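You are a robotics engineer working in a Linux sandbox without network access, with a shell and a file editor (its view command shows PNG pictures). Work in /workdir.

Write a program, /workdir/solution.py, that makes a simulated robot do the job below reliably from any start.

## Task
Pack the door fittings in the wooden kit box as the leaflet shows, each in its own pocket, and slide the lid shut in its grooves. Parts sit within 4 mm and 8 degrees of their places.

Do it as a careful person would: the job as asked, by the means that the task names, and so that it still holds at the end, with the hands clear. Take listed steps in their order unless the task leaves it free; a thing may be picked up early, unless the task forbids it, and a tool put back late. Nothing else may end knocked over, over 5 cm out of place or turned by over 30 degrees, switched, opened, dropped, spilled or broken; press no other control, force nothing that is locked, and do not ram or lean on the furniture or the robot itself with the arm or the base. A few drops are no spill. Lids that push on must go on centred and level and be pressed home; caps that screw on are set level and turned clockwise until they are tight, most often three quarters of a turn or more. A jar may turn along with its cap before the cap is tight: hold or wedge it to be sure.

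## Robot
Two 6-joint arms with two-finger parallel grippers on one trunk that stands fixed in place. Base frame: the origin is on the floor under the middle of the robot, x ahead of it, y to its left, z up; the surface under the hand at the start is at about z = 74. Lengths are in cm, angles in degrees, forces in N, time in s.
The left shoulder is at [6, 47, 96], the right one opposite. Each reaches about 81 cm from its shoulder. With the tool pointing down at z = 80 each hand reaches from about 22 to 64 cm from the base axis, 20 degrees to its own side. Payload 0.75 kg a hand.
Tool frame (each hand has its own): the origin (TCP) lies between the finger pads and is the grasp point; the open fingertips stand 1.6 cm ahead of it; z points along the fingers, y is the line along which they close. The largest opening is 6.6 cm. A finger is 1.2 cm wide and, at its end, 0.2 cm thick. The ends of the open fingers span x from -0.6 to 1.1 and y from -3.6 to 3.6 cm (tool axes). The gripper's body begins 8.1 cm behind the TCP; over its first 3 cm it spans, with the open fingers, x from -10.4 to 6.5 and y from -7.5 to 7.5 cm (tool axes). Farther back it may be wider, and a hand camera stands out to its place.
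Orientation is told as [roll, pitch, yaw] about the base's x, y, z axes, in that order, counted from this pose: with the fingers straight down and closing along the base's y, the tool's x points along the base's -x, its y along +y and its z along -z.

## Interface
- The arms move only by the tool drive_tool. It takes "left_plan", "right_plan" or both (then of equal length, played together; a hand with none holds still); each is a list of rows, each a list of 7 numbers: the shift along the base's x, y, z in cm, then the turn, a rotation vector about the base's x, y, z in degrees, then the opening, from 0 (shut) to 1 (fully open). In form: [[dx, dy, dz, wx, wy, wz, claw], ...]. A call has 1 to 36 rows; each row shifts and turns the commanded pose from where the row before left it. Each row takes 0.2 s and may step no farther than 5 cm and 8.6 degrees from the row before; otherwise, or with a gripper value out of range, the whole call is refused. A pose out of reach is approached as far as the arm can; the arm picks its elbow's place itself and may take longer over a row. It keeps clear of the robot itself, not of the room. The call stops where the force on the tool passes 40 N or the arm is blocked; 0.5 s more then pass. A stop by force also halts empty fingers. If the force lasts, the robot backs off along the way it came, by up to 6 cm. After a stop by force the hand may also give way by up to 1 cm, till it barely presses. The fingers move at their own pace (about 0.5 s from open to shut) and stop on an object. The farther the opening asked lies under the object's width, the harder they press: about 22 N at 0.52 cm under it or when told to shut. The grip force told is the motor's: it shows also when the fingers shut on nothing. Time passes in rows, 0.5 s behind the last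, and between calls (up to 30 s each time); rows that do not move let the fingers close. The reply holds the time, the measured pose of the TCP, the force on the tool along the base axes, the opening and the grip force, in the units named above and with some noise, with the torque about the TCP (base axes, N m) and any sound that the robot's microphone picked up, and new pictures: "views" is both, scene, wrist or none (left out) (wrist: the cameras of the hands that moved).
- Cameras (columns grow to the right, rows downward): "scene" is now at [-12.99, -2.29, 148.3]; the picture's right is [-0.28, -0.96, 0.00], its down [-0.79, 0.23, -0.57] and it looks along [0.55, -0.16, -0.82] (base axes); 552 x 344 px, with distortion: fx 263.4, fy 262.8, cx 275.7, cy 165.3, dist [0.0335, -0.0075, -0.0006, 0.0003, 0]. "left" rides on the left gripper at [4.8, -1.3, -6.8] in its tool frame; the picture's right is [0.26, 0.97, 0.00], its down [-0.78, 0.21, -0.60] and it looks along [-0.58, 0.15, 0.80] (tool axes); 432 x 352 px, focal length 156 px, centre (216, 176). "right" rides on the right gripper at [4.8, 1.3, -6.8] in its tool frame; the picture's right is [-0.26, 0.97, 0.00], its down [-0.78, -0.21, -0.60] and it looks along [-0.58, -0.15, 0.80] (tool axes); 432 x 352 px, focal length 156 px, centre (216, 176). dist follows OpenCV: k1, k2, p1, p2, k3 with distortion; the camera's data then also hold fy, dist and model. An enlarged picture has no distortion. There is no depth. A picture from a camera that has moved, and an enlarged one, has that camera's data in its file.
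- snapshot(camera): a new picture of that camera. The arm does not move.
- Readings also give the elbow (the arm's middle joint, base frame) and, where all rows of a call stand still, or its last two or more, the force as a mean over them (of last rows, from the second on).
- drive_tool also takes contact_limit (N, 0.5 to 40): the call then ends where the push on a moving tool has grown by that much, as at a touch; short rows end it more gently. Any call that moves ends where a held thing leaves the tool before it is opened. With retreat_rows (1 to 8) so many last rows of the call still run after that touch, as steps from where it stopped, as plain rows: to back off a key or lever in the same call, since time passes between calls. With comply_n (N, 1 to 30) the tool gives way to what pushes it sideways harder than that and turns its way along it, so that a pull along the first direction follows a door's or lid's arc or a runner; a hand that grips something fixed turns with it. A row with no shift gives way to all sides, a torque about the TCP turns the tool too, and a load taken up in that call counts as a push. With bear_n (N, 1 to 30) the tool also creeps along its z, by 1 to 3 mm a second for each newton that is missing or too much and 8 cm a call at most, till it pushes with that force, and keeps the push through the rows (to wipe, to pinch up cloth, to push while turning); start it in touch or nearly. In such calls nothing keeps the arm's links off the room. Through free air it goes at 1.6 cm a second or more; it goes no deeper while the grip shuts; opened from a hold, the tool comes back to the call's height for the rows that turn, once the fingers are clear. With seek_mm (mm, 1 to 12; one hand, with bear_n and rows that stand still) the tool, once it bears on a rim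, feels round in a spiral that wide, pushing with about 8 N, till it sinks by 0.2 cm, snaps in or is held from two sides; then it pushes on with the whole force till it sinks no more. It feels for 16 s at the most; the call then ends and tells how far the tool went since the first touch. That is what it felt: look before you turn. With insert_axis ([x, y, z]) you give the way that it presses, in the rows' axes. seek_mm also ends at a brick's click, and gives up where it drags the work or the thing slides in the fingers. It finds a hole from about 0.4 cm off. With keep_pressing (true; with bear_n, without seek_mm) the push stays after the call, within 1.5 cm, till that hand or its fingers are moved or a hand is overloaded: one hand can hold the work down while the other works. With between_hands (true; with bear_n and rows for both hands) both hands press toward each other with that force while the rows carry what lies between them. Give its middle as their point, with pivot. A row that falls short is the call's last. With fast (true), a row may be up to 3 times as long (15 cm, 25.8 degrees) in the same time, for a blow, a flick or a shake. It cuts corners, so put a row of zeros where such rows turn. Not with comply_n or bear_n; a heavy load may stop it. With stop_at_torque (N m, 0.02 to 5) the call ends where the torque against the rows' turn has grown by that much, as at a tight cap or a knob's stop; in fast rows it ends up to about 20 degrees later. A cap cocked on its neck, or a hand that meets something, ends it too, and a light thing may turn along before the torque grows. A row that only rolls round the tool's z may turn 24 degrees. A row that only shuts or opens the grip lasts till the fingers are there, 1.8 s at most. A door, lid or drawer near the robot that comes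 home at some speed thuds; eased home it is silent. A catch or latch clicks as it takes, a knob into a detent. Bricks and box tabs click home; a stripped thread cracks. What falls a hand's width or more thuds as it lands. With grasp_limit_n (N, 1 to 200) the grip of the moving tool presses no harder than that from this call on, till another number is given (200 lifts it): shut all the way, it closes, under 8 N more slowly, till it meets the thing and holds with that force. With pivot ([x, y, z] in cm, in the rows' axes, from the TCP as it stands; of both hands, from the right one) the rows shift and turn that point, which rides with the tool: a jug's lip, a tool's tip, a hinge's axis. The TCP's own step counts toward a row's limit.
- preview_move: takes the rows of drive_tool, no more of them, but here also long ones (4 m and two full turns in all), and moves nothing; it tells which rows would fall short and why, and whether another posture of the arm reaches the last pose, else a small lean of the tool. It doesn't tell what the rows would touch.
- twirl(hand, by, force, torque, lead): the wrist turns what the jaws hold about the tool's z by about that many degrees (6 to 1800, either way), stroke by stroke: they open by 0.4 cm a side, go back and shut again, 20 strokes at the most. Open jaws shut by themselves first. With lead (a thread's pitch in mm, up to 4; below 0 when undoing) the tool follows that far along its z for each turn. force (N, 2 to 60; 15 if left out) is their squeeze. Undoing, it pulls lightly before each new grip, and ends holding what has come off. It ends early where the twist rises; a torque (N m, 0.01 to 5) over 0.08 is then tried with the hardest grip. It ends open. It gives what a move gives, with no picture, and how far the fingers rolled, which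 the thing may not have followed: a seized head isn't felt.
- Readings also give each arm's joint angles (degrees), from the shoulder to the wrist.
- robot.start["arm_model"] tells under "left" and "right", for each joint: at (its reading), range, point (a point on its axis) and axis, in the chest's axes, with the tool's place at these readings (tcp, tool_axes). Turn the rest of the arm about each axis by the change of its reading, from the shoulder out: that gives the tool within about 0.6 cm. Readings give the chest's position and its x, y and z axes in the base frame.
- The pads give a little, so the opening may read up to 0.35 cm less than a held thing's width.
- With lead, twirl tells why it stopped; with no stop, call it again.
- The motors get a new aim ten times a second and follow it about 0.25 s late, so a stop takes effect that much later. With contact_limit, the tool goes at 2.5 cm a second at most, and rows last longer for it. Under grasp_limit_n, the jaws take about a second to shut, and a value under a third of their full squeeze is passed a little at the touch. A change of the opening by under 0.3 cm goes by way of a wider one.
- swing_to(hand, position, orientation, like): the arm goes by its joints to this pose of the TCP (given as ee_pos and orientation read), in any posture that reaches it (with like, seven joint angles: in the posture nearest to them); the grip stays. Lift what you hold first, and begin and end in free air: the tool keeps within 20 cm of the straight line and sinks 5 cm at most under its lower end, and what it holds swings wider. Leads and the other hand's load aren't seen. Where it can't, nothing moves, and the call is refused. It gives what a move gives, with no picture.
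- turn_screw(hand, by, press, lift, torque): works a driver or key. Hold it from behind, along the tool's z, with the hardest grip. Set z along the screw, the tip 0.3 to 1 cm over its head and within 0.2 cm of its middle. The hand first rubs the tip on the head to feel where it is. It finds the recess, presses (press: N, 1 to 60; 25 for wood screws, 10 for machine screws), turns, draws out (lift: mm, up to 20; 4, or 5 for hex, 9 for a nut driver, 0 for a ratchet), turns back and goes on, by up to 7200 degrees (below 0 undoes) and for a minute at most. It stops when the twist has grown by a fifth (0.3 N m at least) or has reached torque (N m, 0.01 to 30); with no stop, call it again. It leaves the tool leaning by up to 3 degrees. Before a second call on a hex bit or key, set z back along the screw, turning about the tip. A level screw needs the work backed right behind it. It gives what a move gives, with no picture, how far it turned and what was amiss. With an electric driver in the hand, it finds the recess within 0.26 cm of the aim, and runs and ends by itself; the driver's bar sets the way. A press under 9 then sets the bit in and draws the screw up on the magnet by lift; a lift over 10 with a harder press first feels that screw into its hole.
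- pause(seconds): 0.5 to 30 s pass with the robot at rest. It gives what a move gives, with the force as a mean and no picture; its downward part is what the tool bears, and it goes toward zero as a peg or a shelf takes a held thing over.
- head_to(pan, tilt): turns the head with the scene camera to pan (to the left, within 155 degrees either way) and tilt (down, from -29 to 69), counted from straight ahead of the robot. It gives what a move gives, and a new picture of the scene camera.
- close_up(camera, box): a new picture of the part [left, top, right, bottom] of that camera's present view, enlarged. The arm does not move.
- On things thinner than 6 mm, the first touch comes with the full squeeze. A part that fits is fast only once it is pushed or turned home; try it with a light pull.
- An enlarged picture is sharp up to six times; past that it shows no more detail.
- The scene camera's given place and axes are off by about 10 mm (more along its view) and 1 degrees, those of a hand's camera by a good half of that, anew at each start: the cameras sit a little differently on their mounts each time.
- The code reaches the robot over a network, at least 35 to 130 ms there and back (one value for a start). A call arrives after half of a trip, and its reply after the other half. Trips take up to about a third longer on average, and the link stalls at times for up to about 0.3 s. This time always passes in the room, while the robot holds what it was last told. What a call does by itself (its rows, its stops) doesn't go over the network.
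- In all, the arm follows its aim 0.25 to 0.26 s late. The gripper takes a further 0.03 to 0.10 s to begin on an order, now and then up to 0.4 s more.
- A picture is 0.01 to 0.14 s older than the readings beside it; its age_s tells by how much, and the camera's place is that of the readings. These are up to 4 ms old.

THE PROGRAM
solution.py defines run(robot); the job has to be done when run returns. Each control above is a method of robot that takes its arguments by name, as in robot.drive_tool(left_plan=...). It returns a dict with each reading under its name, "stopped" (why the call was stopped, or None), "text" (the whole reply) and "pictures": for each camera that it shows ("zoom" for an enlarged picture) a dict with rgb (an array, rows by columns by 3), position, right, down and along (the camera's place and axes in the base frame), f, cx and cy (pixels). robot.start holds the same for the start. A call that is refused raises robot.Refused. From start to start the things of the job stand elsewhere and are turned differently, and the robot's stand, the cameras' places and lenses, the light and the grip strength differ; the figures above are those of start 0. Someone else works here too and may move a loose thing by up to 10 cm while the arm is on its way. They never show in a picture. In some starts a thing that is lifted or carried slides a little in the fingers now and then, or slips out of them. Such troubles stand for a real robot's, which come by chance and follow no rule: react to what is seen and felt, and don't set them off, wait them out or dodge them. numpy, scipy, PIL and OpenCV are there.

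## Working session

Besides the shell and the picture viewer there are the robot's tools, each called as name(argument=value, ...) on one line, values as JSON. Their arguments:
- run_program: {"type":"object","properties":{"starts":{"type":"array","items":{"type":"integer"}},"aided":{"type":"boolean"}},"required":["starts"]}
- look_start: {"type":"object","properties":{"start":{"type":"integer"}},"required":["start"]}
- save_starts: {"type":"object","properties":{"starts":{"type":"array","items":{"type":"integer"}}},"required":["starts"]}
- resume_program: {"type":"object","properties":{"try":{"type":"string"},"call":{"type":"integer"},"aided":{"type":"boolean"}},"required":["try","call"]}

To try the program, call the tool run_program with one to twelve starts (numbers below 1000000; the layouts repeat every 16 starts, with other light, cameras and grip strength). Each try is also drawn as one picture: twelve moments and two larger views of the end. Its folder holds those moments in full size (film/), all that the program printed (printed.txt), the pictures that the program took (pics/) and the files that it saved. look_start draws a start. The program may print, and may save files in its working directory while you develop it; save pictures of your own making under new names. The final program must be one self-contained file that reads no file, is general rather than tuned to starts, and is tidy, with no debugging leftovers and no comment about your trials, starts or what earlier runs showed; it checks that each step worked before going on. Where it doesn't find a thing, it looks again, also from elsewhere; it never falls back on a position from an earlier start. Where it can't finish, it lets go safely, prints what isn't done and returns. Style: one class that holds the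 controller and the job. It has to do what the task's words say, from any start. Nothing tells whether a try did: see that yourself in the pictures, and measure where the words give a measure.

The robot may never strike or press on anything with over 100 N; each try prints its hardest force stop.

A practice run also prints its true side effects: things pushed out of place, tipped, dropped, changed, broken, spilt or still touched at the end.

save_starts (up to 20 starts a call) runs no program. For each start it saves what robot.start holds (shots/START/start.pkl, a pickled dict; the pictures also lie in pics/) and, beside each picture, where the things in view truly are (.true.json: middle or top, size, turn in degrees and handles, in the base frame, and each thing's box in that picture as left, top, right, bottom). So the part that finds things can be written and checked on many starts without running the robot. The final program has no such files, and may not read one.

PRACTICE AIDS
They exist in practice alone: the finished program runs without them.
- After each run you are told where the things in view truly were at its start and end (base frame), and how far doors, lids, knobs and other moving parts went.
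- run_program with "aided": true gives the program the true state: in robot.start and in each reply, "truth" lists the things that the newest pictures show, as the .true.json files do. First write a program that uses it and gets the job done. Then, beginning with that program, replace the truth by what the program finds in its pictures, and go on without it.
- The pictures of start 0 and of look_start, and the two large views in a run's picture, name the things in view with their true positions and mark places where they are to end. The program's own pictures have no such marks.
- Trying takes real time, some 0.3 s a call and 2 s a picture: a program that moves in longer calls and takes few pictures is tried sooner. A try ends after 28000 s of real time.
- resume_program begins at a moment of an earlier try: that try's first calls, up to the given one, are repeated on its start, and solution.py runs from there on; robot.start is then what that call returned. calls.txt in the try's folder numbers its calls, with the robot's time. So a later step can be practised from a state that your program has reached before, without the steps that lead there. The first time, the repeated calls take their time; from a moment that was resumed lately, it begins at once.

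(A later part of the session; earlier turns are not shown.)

```bash
cd /workdir; cat src/h_control.py src/i_survey.py
```

```text
# ---------------------------------------------------------------- the controller and the job

class Trouble(Exception):
    """A step did not go as it should."""


def eased(length, pace):
    """The parts of a way that are done after each row, with a gentle start and a gentler end."""
    done = [0.0]
    while done[-1] < length:
        done.append(done[-1] + min(pace, 0.4 * pace + done[-1], 0.55 * (length - done[-1]) + 0.06 * pace))
    return np.minimum(np.array(done[1:] or [1.0]) / max(length, 1e-9), 1.0)


class KitPacker:
    """Drives the robot through the job."""
    SAFE_Z = TABLE_Z + BOX_TOP + 1.6
    MOST_MISHAPS = 40

    def __init__(self, robot):
        self.robot = robot
        self.left, self.right = self.arms = [Arm(side, robot.start) for side in ('left', 'right')]
        self.panorama = self.whole = self.table = self.clutter = self.picture = None
        self.stand = self.trouble = self.stuck = None
        self.things, self.missed, self.scene_error, self.mishaps = [], [], np.eye(4), 0

    def only(self, kind):
        for thing in self.things:
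            if thing.kind is kind:
                return thing
        raise Trouble(f'the {kind.name} is not to be seen')

    def other(self, arm):
        return self.right if arm is self.left else self.left

    @property
    def box(self):
        return self.only(BOX)

    @property
    def lid(self):
        return self.only(LID)

    # ------------------------------------------------------------ moving

    def send(self, arm, aims, look=False, **options):
        """Leads the arm's aim through rows of joints. Returns the robot's last reply."""
        rows, poses = [], arm.forward(np.vstack([arm.aim, aims]))
        for here, there in zip(poses, poses[1:]):
            step = gap(there, here)
            parts = int(max(norm(step[:3]) / 4.95, norm(step[3:]) / 8.5)) + 1
            rows += [[*map(float, step / parts), arm.claw]] * parts
        arm.aim = aims[-1]
        for first in range(0, len(rows), 36):
            views = 'wrist' if look and first + 36 >= len(rows) else 'none'
            reply = self.robot.drive_tool(**{arm.side + '_plan': rows[first:first + 36]}, views=views, **options)
            for each in self.arms:
                each.read(reply)
            if reply['stopped']:
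                arm.aim = arm.joints + arm.sag(arm.joints)
                break
        self.picture = reply['pictures'].get(arm.side)
        return reply

    def follow(self, arm, path, free=True, opening=None, **options):
        """Takes the true joints along a path, leading each by its friction.

        Unless the way is free, something may hold the tool back. The jaws go to a new opening first.
        """
        left_at, ways, aims = arm.joints, np.zeros(6), []
        if opening is not None and abs(opening - 6.6 * arm.claw) > 0.05:
            arm.claw, aims = min(opening / 6.6, 1.0), [arm.aim] * 3
        for joints in path - arm.offsets:
            moving = np.abs(joints - left_at) > STILL
            ways = np.where(moving, np.sign(joints - left_at), ways)
            left_at = np.where(moving, joints, left_at)
            aims.append(joints + arm.sag(joints) + ways * arm.play(joints))
        start = arm.joints
        stopped = self.send(arm, np.array(aims), **options)['stopped']
        if stopped:
            raise Trouble(stopped)
        if free:
            arm.reckon_aim(np.where(np.abs(arm.joints - start) > STILL, ways, 0))

    def shove(self, arm, shift):
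        """Carries a move a little further. No joint is led anew, so that none turns back."""
        stopped = self.send(arm, arm.inverse(shifted(arm.forward(arm.aim), shift)[None]))['stopped']
        if stopped:
            raise Trouble(stopped)

    def line(self, arm, goal, pace=3.0, start=None):
        """True joints along the straight way of the tool to a pose."""
        start = arm.pose if start is None else start
        step = gap(goal, start)
        parts = eased(max(norm(step[:3]), 0.56 * norm(step[3:])), pace)
        return arm.inverse(np.array([arm.raised(nudged(start, part * step), 0) for part in parts]))

    def arc(self, arm, goal, start):
        """True joints along the way on which they all turn evenly and the tool does not dip."""
        ends = arm.inverse(np.array([start, goal]))
        sketch = arm.forward(ends[0] + np.outer(np.linspace(0, 1, 13), ends[1] - ends[0]))
        steps = np.array([gap(b, a) for a, b in zip(sketch, sketch[1:])])
        parts = eased(12 * max(norm(steps[:, :3]).max(), 0.56 * norm(steps[:, 3:]).max()), 4.3)
        poses = arm.forward(ends[0] + np.outer(parts, ends[1] - ends[0]))
        poses[:, 2, 3] = start[2, 3] + parts * (goal[2, 3] - start[2, 3])
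        return arm.inverse(np.array([arm.raised(self.aloft(arm, pose), 0) for pose in poses]))

    def aloft(self, arm, pose):
        """A tool pose raised till the hand and its load clear all that stands on the table."""
        height = self.SAFE_Z + (2 if arm.load is not None and not arm.load.kind.small else 0)
        return shifted(pose, UP * max(height - arm.skin(pose)[:, 2].min(), 0))

    def travel(self, arm, goal, **options):
        """Takes the tool up, over and down to a pose."""
        start, over = self.aloft(arm, arm.pose), self.aloft(arm, goal)
        legs = [self.line(arm, start)] if start[2, 3] > arm.pose[2, 3] + 0.3 else []
        legs.append(self.arc(arm, arm.raised(over, 0), arm.raised(start, 0)))
        if over[2, 3] > goal[2, 3] + 0.01:
            legs.append(self.line(arm, goal, start=over))
        self.follow(arm, np.vstack(legs), **options)

    def settle(self, arm, goal, within):
        """Corrects small misses of a pose, till they are within those given for the tool's axes or it is held up."""
        above = np.inf
        for _ in range(3):
            miss = gap(goal, arm.pose)
            if (np.abs(miss[:3] @ goal[:3, :3]) < within).all() or miss[2] < -0.8:
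                return
            if 0.1 < 0.7 * above < -miss[2] or (miss[2] < 0 and arm.force[2] > 13):
                return
            above = -miss[2] if miss[2] < -0.1 else np.inf
            self.follow(arm, self.line(arm, goal, 1.5))

    def set_opening(self, arm, opening):
        """Moves the jaws while the arm pushes in no direction."""
        arm.claw = float(np.clip(opening / 6.6, 0, 1))
        return self.send(arm, np.array([arm.joints + arm.sag(arm.joints)] * 2))

    def park(self, arm):
        """Takes a hand out of the way, and out of the scene camera's view of the table."""
        place = (20, 48, 106) if arm is self.left else (-4, -86, 103)
        if norm(arm.pose[:3, 3] - place) > 4:
            self.travel(arm, frame(place, tool_axes(heading(place - arm.shoulder))))

    # ------------------------------------------------------------ looking

    def look(self, arm):
        """The hand camera's view, from the picture that came with the last move or from a new one."""
        if self.picture is None:
            self.send(arm, np.array([arm.aim]), look=True)
        picture, self.picture = self.picture, None
        return View(picture, arm.camera)

    def look_closer(self, arm, wide, point, zoom):
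        """An enlarged picture around a point of a wide view."""
        half = wide.size / (2 * zoom)
        middle = np.clip(wide.project(point), half, wide.size - half)
        box = [int(round(edge)) for edge in np.r_[middle - half, middle + half]]
        return View(self.robot.close_up(camera=arm.side, box=box)['pictures']['zoom'], wide.pose)

    def backdrop(self, arm, thing, correction=np.eye(4)):
        """The shapes and poses of all that may hide a thing from a hand camera, or stand behind it."""
        scene = [(other.kind.shape, correction @ other.pose) for other in self.things
                 if other is not thing and other is not arm.load and norm(other.place - thing.place) < 26]
        if arm.load not in (None, thing):
            scene.append((arm.load.kind.shape, arm.pose @ arm.held))
        return scene + [(fingers_shape(arm.opening), arm.pose)]

    def overview(self):
        """A sharp view of the work table, pieced together from enlarged pictures of the scene camera."""
        for arm in self.arms:
            self.park(arm)
        wide = self.panorama = View(self.robot.head_to(pan=-14, tilt=50)['pictures']['scene'])
        pixels = np.clip(wide.project(block(22, 80, -54, 50, TABLE_Z, TABLE_Z + 4)), 0, wide.size)
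        (left, top), (right, bottom) = pixels.min(0), pixels.max(0)
        focal, size = 3 * wide.focal[0], 3 * wide.size
        grid = (np.moveaxis(np.indices(size[::-1])[::-1], 0, -1) + 0.5 - size / 2) / focal
        points = carry(wide.pose, np.dstack([grid, np.ones(size[::-1])]))
        soft = wide.sample(wide.project(points), wide.rgb)
        rgb = soft.copy()
        columns, rows = np.linspace(left, right, 3), np.linspace(top, bottom, 3)
        for x0, x1 in zip(columns, columns[1:]):
            for y0, y1 in zip(rows, rows[1:]):
                box = np.clip([x0 - 3, y0 - 3, x1 + 3, y1 + 3], 0, np.tile(wide.size, 2))
                reply = self.robot.close_up(camera='scene', box=[int(edge) for edge in box])
                tile = View(reply['pictures']['zoom'], wide.pose)
                pixels = grid * tile.focal + tile.centre
                shown = tile.inside(pixels, 2)
                sharp = tile.sample(pixels, tile.rgb)
                rgb[shown] = (sharp * blurred(soft, shown, 30) / (blurred(sharp, shown, 30) + 0.1))[shown]
        return View({'rgb': rgb, 'f': focal, 'cx': size[0] / 2, 'cy': size[1] / 2}, wide.pose @ self.scene_error)

    def watch(self, points):
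        """An enlarged view of some points from the scene camera."""
        pose = self.panorama.pose @ self.scene_error
        pixels = self.panorama.project(carry(self.panorama.pose @ inv(pose), points))
        box = np.clip(np.r_[pixels.min(0) - 7, pixels.max(0) + 7], 0, np.tile(self.panorama.size, 2))
        reply = self.robot.close_up(camera='scene', box=[int(edge) for edge in box])
        return View(reply['pictures']['zoom'], pose)

    def surroundings(self, thing):
        """The shapes and poses of all that may hide a thing from the scene camera, or stand behind it."""
        scene = [(other.kind.shape, other.pose) for other in self.things
                 if other is not thing and norm(other.place - thing.place) < (12 if other.kind.small else 30)]
        return scene + self.left.shapes() + self.right.shapes() + [(PLATFORM, np.eye(4))]

    def measure(self, view, thing, sizes):
        """Corrects a large thing's pose from a view of the scene camera."""
        fit = Fit([view], thing.kind.shape, thing.pose, spread_about(frame(thing.place), thing.pose, sizes),
                  self.surroundings(thing))
        if fit.share < 0.45 or fit.found < 40:
            raise Trouble(f'the {thing.kind.name} is not where it was')
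        thing.pose = fit.pose

    def check_unmoved(self, thing):
        """Makes sure with the scene camera that a large thing still stands where it did."""
        pose, corners = thing.pose, thing.corners
        self.measure(self.watch(corners), thing, (0.6, 0.6, 0.1, 0.2, 0.2, 2))
        moved, thing.pose = norm(thing.corners - corners).max(), pose
        if moved > 0.4:
            raise Trouble(f'the {thing.kind.name} has been moved')

    def align(self, view, things):
        """Learns how the scene camera truly sits, from things whose poses the hand cameras have measured."""
        fits = [Fit([view.around(thing.corners, 60)], thing.kind.shape, seen,
                    spread_about(view.pose, seen, (1, 1, 1.5, 1, 1, 1))) for thing, seen in things]
        floor = np.diag(np.repeat([0.05, 0.1], 3) ** 2)
        weights = [np.linalg.inv(np.linalg.cholesky(4 * np.linalg.inv(fit.information + np.eye(6)) + floor))
                   for fit in fits]

        def misses(error):
            change = view.pose @ inv(nudged(view.pose, error))
            return np.concatenate([error / 1.5] + [weight @ gap(change @ thing.pose, fit.pose)
                                                   for (thing, _), fit, weight in zip(things, fits, weights)])

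        error = least_squares(misses, np.zeros(6), loss='soft_l1').x
        self.scene_error = inv(view.pose) @ nudged(view.pose, error)

    def lacking(self, kind):
        wanted = sum(other is kind for other, _ in SEATS) if kind.small else 1
        return wanted - sum(thing.kind is kind for thing in self.things)

    def take_stock(self, top, kinds, any_way_up=False):
        """Checks the known things of some kinds against a view, and looks for those that are lacking."""
        for thing in sorted(self.things, key=lambda thing: (thing.kind.small, thing.seat is None)):
            if thing.kind in kinds and thing.seat is None and not top.hides(thing) and not top.confirms(thing):
                self.things.remove(thing)
            elif thing.kind.small <= kinds[0].small:
                top.explain(thing.kind.shape, thing.pose, thing.kind is RACK or any_way_up and thing.kind is BOX)
        for kind in kinds:
            self.things += top.find(kind, self.lacking(kind), any_way_up)
        if not self.lacking(BOX):
            self.move_box(self.box.pose)

    def move_box(self, pose):
        """Takes note of where the box stands. The parts in it go along with it."""
        self.box.pose = flat(*pose[:2, 3], TABLE_Z, yaw_of(pose))
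        for thing in self.things:
            if thing.seat is not None:
                thing.pose = self.box.pose @ thing.seat

    def chart(self):
        """Maps what stands in the hands' way besides the known things."""
        for thing in self.things:
            self.whole.explain(thing.kind.shape, thing.pose)
        self.table, self.clutter = self.whole.with_values(self.whole.table), self.whole.with_values(self.whole.heights())
        self.clutter.values[(np.abs(self.clutter.spots()) < PLATFORM.corners.max(0)[:2]).all(-1)] = PLATFORM.corners[-1, 2]

    def survey(self, parts=True, any_way_up=False):
        """Takes stock of the whole table with the scene camera. Returns the view."""
        view = self.overview()
        self.whole = TopView(view, (8, -125), (90, 58), 0.25)
        self.take_stock(self.whole, LARGE)
        if parts:
            top = TopView(view, (18, -68), (84, 52), 0.15, self.whole.with_values(self.whole.table))
            self.take_stock(top, SMALL, any_way_up)
        self.chart()
        for kind in (BOX, LID):
            self.search(kind)
        return view

    def search(self, kind, places=None):
        """Looks down from the hands' cameras, at one place after another, till nothing of a kind is lacking."""
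        everywhere = [(50, 38), (40, -6), (58, 20), (58, -30), (36, -42), (33, 22), (58, -4), (58, -50)]
        for place in places or sorted(everywhere, key=lambda place: (place[1] > 10) != (kind in (SCREW, SPACER))):
            if not self.lacking(kind):
                break
            arm = self.left if place[1] > 0 else self.right
            self.park(self.other(arm))
            middle = np.array(place[:2])
            way = unit(middle - arm.shoulder[:2])
            tool = frame((*(middle - 3 * way), 90 if kind.small else 104), tool_axes(heading(way)))
            self.travel(arm, arm.raised(tool, 0), opening=6.6, look=True)
            half, cell = (18, 0.15) if kind.small else (40, 0.25)
            top = TopView(self.look(arm), middle - (half, half + 10), middle + half, cell, self.table)
            top.explain(fingers_shape(arm.opening), arm.pose, margin=60)
            self.take_stock(top, (kind,), True)
            self.chart()
```

```bash
cd /workdir; cat src/c_things.py src/f_planning.py; cat exp/dev.py exp/e7.py
```

```text
BOX_TOP, LEDGE, FOAM_TOP, FLOOR = 6.86, 5.57, 2.0, 0.67
LID_HOME = 17.9
SPACER_SPOTS = [(-11.2 + 4.6 * i, 5.5) for i in range(4)]
DISC_SPOTS = [(1.2, -5.3), (6.3, -5.3)]
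SCREW_SPOTS = [-11.8 + 2.8 * i for i in range(4)]
RACK_SPOTS = [-5.14 + 3.43 * i for i in range(4)]
PINCH = np.array([0.35, 0.0, 1.35])
SLACK = 0.6


def box_shape():
    """The box about the middle of its base: x along it, y towards its back wall."""
    pockets = [(circle(x, y, 1.36), FLOOR) for x, y in SPACER_SPOTS]
    pockets += [(circle(x, y, 1.76), 1.26) for x, y in DISC_SPOTS]
    pockets += [(circle(10.0, 5.3, 1.61), FLOOR), (rectangle(10.04, 12.56, -7.46, -2.94), FLOOR),
                (rectangle(-13.6, -1.63, -4.58, -1.83), 0.88)]
    stop = np.array([[-1.86, -1.26], [1.86, -1.26], [1.86, -0.78], [2.88, -0.78],
                     [2.88, 0.78], [1.86, 0.78], [1.86, 1.26], [-1.86, 1.26]])
    pockets += [(stop + [2.2, 0.2], FLOOR), (stop * [-1, 1] + [10.4, 0.2], FLOOR)]
    for x in SCREW_SPOTS:
        pockets += [(rectangle(x - 0.515, x + 0.515, -1.83, 0.38), 1.54),
                    (rectangle(x - 0.515, x + 0.515, -6.74, -4.58), 1.54),
                    (rectangle(x - 0.88, x + 0.88, -7.54, -6.74), 1.1)]
    walls = [block(-14, 14, 8.5, 9.4, 0, BOX_TOP), block(-14, 14, -9.4, -8.5, 0, LEDGE)]
    for side in (1, -1):
        walls += [block(14 * side, 15 * side, -9.4, 9.4, 0, LEDGE),
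                  block(14.55 * side, 15 * side, -9.4, 9.4, LEDGE, BOX_TOP),
                  block(14 * side, 14.55 * side, -6.6, 9.4, LEDGE, BOX_TOP)]
    return Shape([Solid(wall, 'wood') for wall in walls] + [Foam(14, 8.5, FOAM_TOP, FLOOR, pockets)], 0.3)


def lid_shape():
    corner = np.array([[14.45, 8.42], [13.97, 8.9]])
    board = np.vstack([corner, corner[::-1] * [-1, 1], -corner, -corner[::-1] * [-1, 1]])
    return Shape([Solid(prism(board, 0, 0.6), 'wood'), Solid(block(-4.9, 4.9, -0.8, 0.8, 0.6, 2.4), 'walnut')], 0.3)


def rack_shape():
    """The screw rest: two bars with a slot for each screw, its head towards -y."""
    blocks = [(-7.3, 7.3, -4.85, 4.8, 0, 0.6), (-7.3, 7.3, -4.85, -4.05, 0.6, 2), (-7.3, 7.3, -4.05, -3.25, 0.6, 1.1),
              (-7.3, 7.3, -3.25, -1.2, 0.6, 1.54), (-7.3, 7.3, 1.8, 3.87, 0.6, 1.54), (-7.3, 7.3, 3.87, 4.8, 0.6, 2)]
    for half, y0, y1, floor in ((0.88, -4.05, -3.25, 1.1), (0.515, -3.25, -1.2, 1.54), (0.515, 1.8, 3.87, 1.54)):
        ribs = np.r_[-7.3, np.add.outer(RACK_SPOTS, (-half, half)).ravel(), 7.3].reshape(-1, 2)
        blocks += [(x0, x1, y0, y1, floor, 2) for x0, x1 in ribs]
    return Shape([Solid(block(*sizes), 'wood') for sizes in blocks], 0.25)


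def screw_shape():
    pieces = [turned([(-3.8, 0.82), (-3.22, 0.82)], 6), turned([(-3.22, 0.445), (-0.5, 0.445)], 12, 15),
              turned([(-0.5, 0.4), (3.08, 0.4), (3.8, 0.03)], 12, 15)]
    return Shape([Solid(piece[:, [0, 2, 1]], 'black') for piece in pieces], 0.15)


def guide_shape():
    pieces = [Solid(block(-1.2, 1.2, -2.2, 2.2, -1.7, -1.3), 'metal'),
              Solid(block(-0.24, 0.24, -2.19, 2.19, -1.3, 1.7), 'metal')]
    holes = [Solid(prism(circle(0.78 * side, 1.2 * side, 0.225, 16), -1.7, -1.295), 'hole') for side in (1, -1)]
    return Shape(pieces + holes, 0.15, shiny=True)


def disc_shape():
    return Shape([Solid(turned([(-0.9, 1.6), (-0.78, 1.705), (0.78, 1.705), (0.9, 1.61)], 32), 'white'),
                  Solid(turned([(-0.905, 0.296), (0.905, 0.296)], 12), 'black')], 0.15)


def stop_shape():
    body = [bevelled(-2.3, 1.29, y0, y1, -1.8, top, 0.065)
            for y0, y1, top in ((-1.2, 1.2, -0.18), (-1.2, -0.37, 1.8), (0.37, 1.2, 1.8))]
    bumper = turned([(1.29, 0.705), (2.0, 0.705), (2.3, 0.51)], 16)[:, [2, 0, 1]] - 0.9 * UP
    return Shape([Solid(piece, 'black') for piece in body] + [Solid(bumper, 'red')], 0.15)


def wax_shape():
    return Shape([Solid(turned([(-2.3, 1.4), (-2.14, 1.55), (0.5, 1.55), (1.0, 1.05)], 32), 'yellow'),
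                  Solid(turned([(1.0, 1.052), (2.21, 1.052), (2.3, 0.96)], 24), 'black')], 0.15)


def spacer_shape():
    return Shape([Solid(turned([(-1.9, 1.19), (-1.79, 1.303), (1.79, 1.303), (1.9, 1.19)], 24), 'black'),
                  Solid(turned([(-1.905, 0.548), (1.905, 0.548)], 16), 'hole')], 0.15)


def finger_section(z):
    """The corners of a finger's cut at a place along the tool; y counts outward from the gap."""
    x0, x1, outer = (np.interp(z, (-8, -5, -2, 1.49), values) for values in (
        (-3.0, -2.54, -1.43, -0.14), (2.7, 2.14, 1.51, 0.84), (3.0, 2.96, 1.76, 0.18)))
    return np.c_[rectangle(x0, x1, 0.104 * (1.5 - z), outer), np.full(4, z)]


def fingers_shape(opening):
    ring = circle(1.43, -5.14, 1.4, 12)
    knuckle = np.vstack([np.c_[ring[:, 0], np.full(12, y), ring[:, 1]] for y in (0.6, 2.7)] + [finger_section(-8)])
    blades = [np.vstack([finger_section(z) for z in ends]) for ends in ((1.49, -2), (-2, -5))]

    def pair(corners, look):
        return [Solid((corners + [0, opening / 2, 0]) * [1, side, 1], look) for side in (1, -1)]

    return Shape(pair(blades[0], 'finger') + pair(blades[1], 'finger'), 0.12, bare=pair(knuckle, 'unknown'))


def hand_points():
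    """Points on the shut hand's lower skin, and the way that each goes for a centimetre of opening."""
    cuts = [finger_section(z) for z in (1.49, 1.0, 0.4, -0.3, -1.1, -2, -3, -4, -5, -6.4)]
    finger = np.vstack(cuts + [(cut[2:3] + cut[3:]) / 2 for cut in cuts])
    body = []
    for x0, x1, half, z in ((-3.8, 3.8, 8.0, -7.5), (4.0, 7.0, 2.8, -6.2), (-10.9, -4.5, 2.8, -7.5),
                            (-10.9, 4.5, 2.8, -12.5), (-3.8, 3.8, 8.0, -11.5)):
        rim = np.c_[rectangle(x0, x1, -half, half), np.full(4, z)]
        body += [rim, dotted(zip(rim, np.roll(rim, 1, 0)), 1.0 if z > -10 else 3.0)[0]]
    points = np.vstack([finger, finger * [1, -1, 1]] + body)
    ways = np.zeros_like(points)
    ways[:2 * len(finger), 1] = np.repeat([0.5, -0.5], len(finger))
    return points, ways


HAND_POINTS, HAND_WAYS = hand_points()
HAND_BULK = Shape([Solid(block(*sizes), 'unknown') for sizes in (
    (-4, 4, -8, 8, -13, -7), (-11.5, 7.5, -3.5, 3.5, -14, -5), (-4.5, 4.5, -4.5, 4.5, -24, -13))], 9.0)
FOREARM_BULK = Shape([Solid(block(-32, 3, -4, 4, -4, 4), 'unknown')], 9.0)
PLATFORM = Shape([Solid(block(-10, 17.2, -61.5, 61.5, 77.3, 83.5), 'unknown')], 9.0)


def hand_at(openings):
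    return HAND_POINTS + np.multiply.outer(openings, HAND_WAYS)


class Kind:
    """A sort of thing: its shape, how it may be gripped, how it can lie, and the turns that leave it as it was.

    A pinch is a point, the line along which the fingers close there, the width, and a cost.
    The first rest is the usual one.
    """

    def __init__(self, name, shape, pinches=(), rests=((0, 0, 0),), turns=((0, 0, 0),), axis=None):
        self.name, self.shape, self.axis = name, shape, axis
        self.turns = np.array([frame(axes=rot(turn)) for turn in turns])
        if axis == 2:
            self.turns = np.array([flat(0, 0, 0, yaw) @ turn for turn in self.turns for yaw in range(0, 360, 15)])
        self.rests = [frame(-UP * (shape.corners @ rot(rest)[2]).min(), rot(rest)) for rest in rests]
        self.radius = norm(shape.corners[:, :2]).max()
        self.small = self.radius < 5
        grips = [(self.grip(point, line * side, swing), width, cost)
                 for point, line, width, cost in pinches for side in ((1,) if axis == 2 else (1, -1))
                 for swing in (range(-180, 180, 10) if len(rests) > 1 else range(-60, 61, 10))]
        if axis == 1:
            grips = [(shifted(grip, -grip[:3, 2] * sunk), width, cost + 4 * sunk) for grip, width, cost in grips
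                     if (sunk := self.sunk(grip, width)) < 0.5]
        grips = [grip for grip in grips if not self.fouls(*grip[:2])]
        self.grips, self.widths, self.costs = (np.array([grip[k] for grip in grips]) for k in range(3))

    @staticmethod
    def grip(point, line, swing):
        """The tool's pose in the thing's frame when it pinches a point."""
        along = rot(line * swing) @ unit(line * line[2] - UP)
        axes = np.c_[np.cross(line, along), line, along]
        return frame(point - axes @ PINCH, axes)

    def sunk(self, grip, width):
        """How far a grip must draw back for the fingertips just to touch the table."""
        tool = self.rests[0] @ grip
        return max((carry(tool, hand_at(width + SLACK))[:, 2].min() + 0.17) / tool[2, 2], 0)

    def fouls(self, grip, width):
        points = carry(grip, hand_at(width + 0.2))
        return any(piece.holds(points, 0.03).any() for piece in self.shape.pieces if isinstance(piece, Solid))

    def yaws(self, pose, step):
        """The turns about the upright, a step apart, that make the thing look different from its present pose."""
        if self.axis == 2:
            return range(0, 1 if abs(pose[2, 2]) > 0.98 else 180 if len(self.turns) > 24 else 360, step)
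        return range(0, 360 // len(self.turns) if pose[2, 2] > 0.98 else 360, step)

    def levelled(self, pose):
        """The same pose, spun about the thing's own round axis till its x lies level."""
        if self.axis is None or abs(pose[2, self.axis]) > 0.98:
            return pose
        axis = pose[:3, self.axis]
        x = unit(np.cross(axis, UP))
        return frame(pose[:3, 3], np.c_[x, axis, np.cross(x, axis)] if self.axis == 1 else
                     np.c_[x, np.cross(axis, x), axis])


X, Y = np.eye(3)[:2]
HALF_TURN = ((0, 0, 0), (0, 0, 180))
FLIP = ((0, 0, 0), (180, 0, 0))
ON_SIDE = ((0, 0, 0), (90, 0, 0))
BOX = Kind('box', box_shape(), [((x, y, z - 1.5), Y, 0.9, abs(x)) for x in (-1.5, 0, 1.5)
                                for y, z in ((-8.95, LEDGE), (8.95, BOX_TOP))])
LID = Kind('lid', lid_shape(), [((0, 0, 1.2), Y, 1.6, 0)], turns=HALF_TURN)
RACK = Kind('screw rest', rack_shape())
SCREW = Kind('coach screw', screw_shape(), axis=1, rests=((-2.2, 0, 0),), pinches=[
    (rot((0, roll, 0)) @ (0, y, -0.25), rot((0, roll, 0)) @ X, 0.85, 0.8 * abs(y - 0.4))
    for y in (-2.1, -1.2, -0.3, 0.4, 1.3, 2.2) for roll in (-35, -28, -20, -10, 0, 10, 20, 28, 35)])
GUIDE = Kind('floor guide', guide_shape(), turns=HALF_TURN, rests=((0, 0, 0), (0, 107, 0)),
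             pinches=[((0, 0, 0.5), X, 0.5, 0), ((0, 0, 1.0), X, 0.5, 0.5), ((0, 0, 0.6), Y, 4.4, 2.0)])
DISC = Kind('anti-jump disc', disc_shape(), [((0, 0, 0.3), X, 3.4, 0)], ON_SIDE, FLIP, axis=2)
STOP = Kind('track stop', stop_shape(), rests=((0, 0, 0), (90, 0, 0), (-90, 0, 0), (0, -90, 0), (180, 0, 0)),
            pinches=[((-0.5, 0, 0.2), Y, 2.4, 0), ((-0.5, 0.75, 0.8), X, 3.6, 2.0), ((-0.5, -0.75, 0.8), X, 3.6, 2.0)])
WAX = Kind('wax pot', wax_shape(), [((0, 0, -0.2), X, 3.1, 0), ((0, 0, 1.55), X, 2.14, 1.0)],
           ON_SIDE + ((180, 0, 0),), axis=2)
SPACER = Kind('wall spacer', spacer_shape(), [((0, 0, 0.2), X, 2.6, 0), ((0, 0, 0.9), X, 2.6, 0.5)],
              ON_SIDE, FLIP, axis=2)

# The seats of the parts in the box, in the order of the leaflet.
SEATS = ([(SCREW, flat(x, -3.64, 2.0, 0)) for x in SCREW_SPOTS]
         + [(GUIDE, flat(11.3, -5.2, 2.35, 0))] + [(DISC, flat(x, y, 2.13, 0)) for x, y in DISC_SPOTS]
         + [(STOP, flat(2.7, 0.2, 2.45, 0)), (STOP, flat(9.9, 0.2, 2.45, 180))]
         + [(WAX, flat(10.0, 5.3, 2.95, 0))] + [(SPACER, flat(x, y, 2.55, 0)) for x, y in SPACER_SPOTS])
LARGE, SMALL = (LID, BOX, RACK), (WAX, DISC, STOP, SPACER, SCREW, GUIDE)


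class Thing:
    """A thing on the table. A packed part has a seat, its pose in the box."""

    def __init__(self, kind, pose):
        self.kind, self.pose, self.seat = kind, pose, None

    @property
    def place(self):
        return self.pose[:3, 3]

    @property
    def corners(self):
        return carry(self.pose, self.kind.shape.corners)


# ---------------------------------------------------------------- planning

class Chart:
    """Values on a grid of the table; rows run along x and columns along y."""

    def __init__(self, low, high, cell, value):
        self.low, self.cell = np.array(low, float), cell
        self.values = np.full(np.ceil((np.array(high) - self.low) / cell).astype(int), value, np.float32)

    def cells(self, points):
        cells = ((np.asarray(points)[..., :2] - self.low) / self.cell).astype(int)
        return tuple(np.clip(cells[..., k], 0, self.values.shape[k] - 1) for k in (0, 1))

    def at(self, points):
        return self.values[self.cells(points)]

    def with_values(self, values):
        chart = Chart(self.low, self.low, self.cell, 0)
        chart.values = values
        return chart

    def spots(self):
        return self.low + self.cell * (np.moveaxis(np.indices(self.values.shape), 0, -1) + 0.5)


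class Ground(Chart):
    """The heights of all that stands round a place, to tell how much room a hand would have."""
    MARGINS = np.array([0.1, 0.25, 0.45, 0.7, 1.1])

    def __init__(self, things, clutter, middle, half=20.0, cell=0.1):
        super().__init__(middle[:2] - half, middle[:2] + half, cell, 0)
        spots = self.spots()
        self.values[:] = clutter.at(spots)
        for thing in things:
            for piece in thing.kind.shape.pieces:
                rows, columns = self.cells(carry(thing.pose, piece.corners))
                part = np.s_[rows.min():rows.max() + 1, columns.min():columns.max() + 1]
                tops = piece.tops(thing.pose, spots[part].reshape(-1, 2))
                self.values[part] = np.maximum(self.values[part], tops.reshape(spots[part].shape[:2]))
        self.grown = [cv2.dilate(self.values, cv2.getStructuringElement(cv2.MORPH_ELLIPSE, (size, size)))
                      for size in 2 * np.round(self.MARGINS / cell).astype(int) + 1]

    def room(self, tools, openings):
        """The margin that the hand keeps at each of many poses; zero where it would hit something."""
        points = hand_at(openings) @ tools[:, :3, :3].transpose(0, 2, 1) + tools[:, None, :3, 3]
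        cells, room = self.cells(points), np.zeros(len(tools))
        for margin, heights in zip(self.MARGINS, self.grown):
            room[(points[..., 2] > heights[cells] - 0.2).all(1)] = margin
        return room

    def lift(self, points):
        """How far points must rise to clear everything below and beside them."""
        return (self.grown[-1][self.cells(points)] - points[:, 2]).max()


class Site:
    """Places where a thing may be, and what each grip would cost there with each arm.

    poses holds one row for each place, of poses that all count as the same.
    """

    def __init__(self, arms, poses, grips, widths, ground, fussy=1.0):
        tools = poses[:, :, None] @ grips
        tilt = np.degrees(np.arccos(np.clip(-tools[..., 2, 2], -1, 1)))
        roll = np.degrees(np.arcsin(np.minimum(np.abs(tools[..., 2, 1]), 1)))
        usable = (tilt < 62) & (roll < 38)
        strains = np.full((len(arms),) + usable.shape, np.inf)
        strains[:, usable] = [arm.strain(tools[usable]) for arm in arms]
        usable &= strains.min(0) < 1
        rooms = np.zeros(usable.shape)
        rooms[usable] = ground.room(tools[usable], np.broadcast_to(widths, usable.shape)[usable] + SLACK)
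        alike = np.array([np.einsum('...ij,ij', tools[..., :3, :3], arm.pose[:3, :3]) for arm in arms])
        costs = (4 * strains ** 2 + 20 * np.maximum(strains - 0.8, 0) + 0.2 * (3 - alike)
                 + fussy * (tilt / 25) ** 2 + (roll / 18) ** 2 + 0.6 / np.maximum(rooms, 0.01) - 0.5)
        costs[(strains >= 1) | (rooms == 0)] = np.inf
        self.poses, self.widths, self.rooms = poses, widths, rooms
        self.choices, self.costs = costs.argmin(2), costs.min(2)

    def pose(self, arm, place, grip):
        return self.poses[place, self.choices[arm, place, grip]]

    def room(self, arm, place, grip):
        return self.rooms[place, self.choices[arm, place, grip], grip]


class Move:
    """The first leg of the cheapest way from a start to an end, by way of stages where a thing is gripped anew."""
    REGRIP = 7.0

    def __init__(self, arms, kind, start, end, stages=()):
        sites = [end] + list(stages)
        costs = np.concatenate([site.costs for site in sites], 1)
        places = [(site, place) for site in sites for place in range(len(site.poses))]
        staged = np.array([site is not end for site, _ in places])
        onward = np.where(staged, np.inf, 0.0)
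        for _ in range(4 if stages else 0):
            by_grip = (costs + onward[:, None]).min(1, keepdims=True) + kind.costs
            onward = np.where(staged, (costs + by_grip).min((0, 2)) + self.REGRIP, 0.0)
        total = start.costs + kind.costs + costs + onward[:, None]
        arm, place, grip = np.unravel_index(total.argmin(), total.shape)
        site, place = places[place]
        self.cost, self.arm, self.final = total.min(), arms[arm], site is end
        self.grip, self.width = kind.grips[grip], kind.widths[grip]
        self.start, self.goal = start.pose(arm, 0, grip), site.pose(arm, place, grip)
        spare = start.room(arm, 0, grip) * (0.4 if abs((self.start @ self.grip)[2, 1]) > 0.1 else 1.0)
        self.opening = min(start.widths[grip] + SLACK + spare, 6.6)
import sys, pickle, time, json, os, io, traceback
np.set_printoptions(suppress=True,precision=2,linewidth=190)
CFG=json.load(open('/workdir/dev.json'))
OUT=open('out.txt','w'); os.makedirs('dbg',exist_ok=True)
class Rec:
    def __init__(s,robot): s.r=robot; s.start=robot.start; s.Refused=robot.Refused; s.log=[]; s.n=0; s.last=robot.start; s.truth=robot.start.get('truth')
    def __getattr__(s,n):
        f=getattr(s.r,n)
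        def g(**kw):
            r=f(**kw); s.n+=1; s.log.append((s.n,n,kw,{k:v for k,v in r.items() if k!='pictures'}))
            if 'left_ee_pos' in r: s.last=r
            if r.get('truth'): s.truth=r['truth']
            if r['stopped']: say('  STOP',r['stopped'])
            return r
        return g
R=None
def say(*a): print(f"[{R.n} {R.last['t']:.0f}]",*a,file=OUT); OUT.flush()
KINDS=[BOX,LID,RACK,SCREW,GUIDE,DISC,STOP,WAX,SPACER]
class PK(pickle.Pickler):
    def persistent_id(s,o):
        if isinstance(o,Kind): return ('k',KINDS.index(o))
        if isinstance(o,type) and globals().get(o.__name__) is o and o.__module__==__name__: return ('c',o.__name__)
class UP_(pickle.Unpickler):
    def persistent_load(s,p): return KINDS[p[1]] if p[0]=='k' else globals()[p[1]]
def small(v): return dict({k:x for k,x in v.picture.items() if k!='rgb'},rgb=np.clip(v.rgb+.5,0,255).astype(np.uint8)),v.pose
_Fit=Fit; FITS=[0]
class Fit(_Fit):
    def __init__(s,views,shape,guess,spread,others=(),**kw):
        t0=time.process_time(); super().__init__(views,shape,guess,spread,others,**kw); FITS[0]+=1
        name=lambda sh:next((KINDS.index(k) for k in KINDS if k.shape is sh),None)
        n=name(shape); s.tag=f"{R.n:03d}_{FITS[0]:03d}_{'fingers' if n is None else KINDS[n].name.split()[-1]}"
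        if CFG.get('fits',1) and tuple(views[0].size)==views[0].picture['rgb'].shape[1::-1] and views[0].size[0]<600 and sys._getframe(1).f_code.co_name!='fitted':
            op=lambda sh:-1 if sh is HAND_BULK else -2 if sh is FOREARM_BULK else -3 if sh is PLATFORM else 2*sh.pieces[0].corners[:,1].min()
            pickle.dump(([small(v) for v in views],n if n is not None else float(op(shape)),guess,s.spread,[(name(sh) if name(sh) is not None else float(op(sh)),p) for sh,p in others],s.pose),open(f'dbg/{s.tag}.pkl','wb'))
            say('    fit',s.tag,f'{s.share:.2f}',s.found,gap(s.pose,guess))
def kind_of(t): return ([x for x in KINDS if x.name in t['name']]+[None])[0]
def slim(w):
    w=copy.copy(w); w.view=w.rgb=None; w.scene=[]; w.points=np.float32(w.points); w.values=np.uint8(w.values); w.light=None; return w
def checkpoint(k,*extra):
    PK(open(f'dbg/ck{R.n}.pkl','wb')).dump(({a:(slim(b) if a=='whole' else b) for a,b in k.__dict__.items() if a not in('robot','picture','trouble','calibrate','make_room')},extra)); say('CK',R.n,*[e for e in extra if isinstance(e,(str,int))])
def traced(name,show=None):
    f=getattr(KitPacker,name)
    def g(self,*a,**kw):
        r=f(self,*a,**kw)
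        if show: say('  '+name,show(self,r,*a))
        return r
    setattr(KitPacker,name,g)
tilt=lambda T:int(angle_between(T[:3,2],-UP))
traced('grip',lambda s,r,arm,th,seen,m:f"{th.kind.name} at {th.place} {arm.side} cost {m.cost:.1f} tilt {tilt(arm.pose)} final {m.final} op {m.opening:.1f}->{arm.opening} held-plan {gap(arm.held,inv(m.grip))}")
traced('settle',lambda s,r,arm,goal,*a:f"miss(tool) {gap(goal,arm.pose)[:3]@goal[:3,:3]} {gap(goal,arm.pose)[3:]}")
_ov=KitPacker.overview
def _overview(self,*a):
    v=_ov(self,*a); p,pose=small(v); cv2.imwrite(f'dbg/over{R.n}.png',p.pop('rgb')[:,:,::-1]); pickle.dump((p,pose),open(f'dbg/over{R.n}.pkl','wb')); return v
KitPacker.overview=_overview
def true_of(k,thing):
    T=[t for t in (R.truth or []) if kind_of(t) is thing.kind]
    return min(T,key=lambda t:norm(np.array(t['centre'])-thing.place)) if T else None
def report(k):
    o=[]
    for th in k.things:
        t=true_of(k,th)
        if t and th.seat is None:
            e=norm((th.place-t['centre'])[:2]); o.append(f"{th.kind.name.split()[-1]}:{e:.1f}"+(str(th.place) if e>1.5 else ''))
    say('stock',' '.join(o),'lacking',[(x.name,k.lacking(x)) for x in KINDS if k.lacking(x)])
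def told_true(s,r,arm,th,seat,*a):
    t=true_of(s,th); bx=true_of(s,s.box); o=f"{th.kind.name} seated {th.seat is not None}"
    if t and bx: o+=f" TRUE {carry(inv(flat(*bx['centre'][:2],74,bx['yaw'])),t['centre'])-seat[:3,3]} yaw {wrap(t['yaw']-bx['yaw']):.0f} tilt {t['tilt']}"
    return o
traced('inspect',told_true)
traced('lid_spot',lambda s,r,*a:f"{r[:2,3]} {yaw_of(r):.0f} inland {s.inland().at(r[:3,3]):.1f} room {s.elbow_room([s.lid]).at(carry(r,LID.shape.corners)).min():.1f}")
def told_lid(s,r,*a):
    t=true_of(s,s.lid); bx=true_of(s,s.box); L=s.lid_in_box(); o=f"nose {carry(L,(0,8.9,0))-(0,-9.4,LEDGE)} rot {rotvec(L)} box {s.box.place[:2]} {yaw_of(s.box.pose):.1f}"
    if t and bx: o+=f" TRUE {carry(inv(flat(*bx['centre'][:2],74,bx['yaw'])),t['centre'])+(0,18.3,-1.2-LEDGE)} {t['yaw']-bx['yaw']} {t['tilt']}"
    return o
traced('watch_lid',told_lid)
traced('set_down',lambda s,r,arm,goal:f"{goal[:3,3]} {yaw_of(goal):.0f}")
traced('search',lambda s,r,kind,*a:f"{kind.name} lacking {s.lacking(kind)}")
_T=Trouble
class Trouble(_T):
    def __init__(s,m):
        super().__init__(m); say('TROUBLE',m,'in',[f.name for f in traceback.extract_stack()[-5:-1]])
def blank(R):
    if not CFG.get('ck'): return KitPacker(R)
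    k=KitPacker.__new__(KitPacker); k.robot=R; k.picture=None; return k
def resume(k):
    d,extra=UP_(open(CFG['ck'],'rb')).load(); k.__dict__.update(d); [setattr(t,'seat',min((x for _,x in SEATS),key=lambda x:norm(x[:3,3]-t.seat[:3,3]))) for t in k.things if t.seat is not None]; R.n=int(CFG['ck'].split('ck')[-1][:-4]); return extra
def run(robot):
    global R
    R=Rec(robot); t0=time.time()
    try: main(R)
    except BaseException: say(traceback.format_exc()[-900:]); print('EXC',traceback.format_exc()[-150:])
    finally: pickle.dump(R.log,open('dbg/log.pkl','wb')); say('END real',round(time.time()-t0),'cpu',round(time.process_time()))
def told_packing(s,r):
    bx=true_of(s,s.box); o=[]
    if not bx: return ''
    for kind,seat in SEATS:
        B=flat(*bx['centre'][:2],74,yaw_of(s.box.pose)); T=[t for t in R.truth if kind_of(t) is kind]
        if not T: o.append(kind.name+' unseen'); continue
        t=min(T,key=lambda t:norm(carry(inv(B),t['centre'])-seat[:3,3])); e=carry(inv(B),t['centre'])-seat[:3,3]
        if norm(e)>.3 or t['tilt']>5: o.append(f"{kind.name} {e} tilt {t['tilt']}")
    return f"empty {len(s.empty_seats())} TRUE-OFF {o}"
traced('check_packing',told_packing)
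_sink=KitPacker.sink
def sink(s,arm,tool,rim,lowest):
    h=gap(arm.pose,tool); n=R.n; r=_sink(s,arm,tool,rim,lowest); t=true_of(s,arm.load); bx=true_of(s,s.box)
    say('  sink',arm.load.kind.name.split()[-1],r,R.n-n,'hover',h[:2],'end',gap(arm.pose,tool),f'rim {rim:.2f} lift {lowest}',[round(l[3][arm.side+'_ee_pos'][2]-R.last[arm.side+'_ee_pos'][2],2) for l in R.log[n-R.n:-1]] if R.n>n+1 else [],'Fz',arm.force[2],'tilt',t and t['tilt']); return r
KitPacker.sink=sink
_sits=KitPacker.sits
def sits(kind,pose,seat,*a):
    r=_sits(kind,pose,seat,*a); j=1 if kind is SCREW else 2; say('  sits',r,pose[:3,3]-seat[:3,3],int(wrap(angle_between(pose[:3,j],seat[:3,j]),180))); return r
KitPacker.sits=staticmethod(sits)

traced('drag',lambda s,r,th:f"{th.kind.name} {th.place}")
traced('free_up',lambda s,r,th:f"{th.kind.name} {th.place}")
traced('recover',lambda s,r:report(s) or '')
_pack=KitPacker.pack
def pack(s,kind,seat):
    if not s.missed and not any(a.load for a in s.arms): checkpoint(s,'pack')
    return _pack(s,kind,seat)
KitPacker.pack=pack
_cl=KitPacker.close_lid
def close_lid(s):
    if not s.missed and not any(a.load for a in s.arms): checkpoint(s,'lid')
    return _cl(s)
KitPacker.close_lid=close_lid
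_mr=KitPacker.make_room
def make_room(s):
    if s.stand is None and not s.missed and not any(a.load for a in s.arms): report(s); checkpoint(s,'room')
    return _mr(s)
KitPacker.make_room=make_room
def main(R):
    k=blank(R)
    if CFG.get('ck'):
        k.stand=k.trouble=k.stuck=None; k.mishaps=0
        stage=resume(k)[0]; k.trouble=None
        k.calibrate=lambda:None
        if stage!='room': 
            k.stand=k.box.pose if k.stand is None else k.stand
            first=[1]; mr=k.make_room
            k.make_room=lambda:first.pop() if first else mr()
    if k.work(): say('DONE')
    else: k.give_up(); say('GAVE UP')
```

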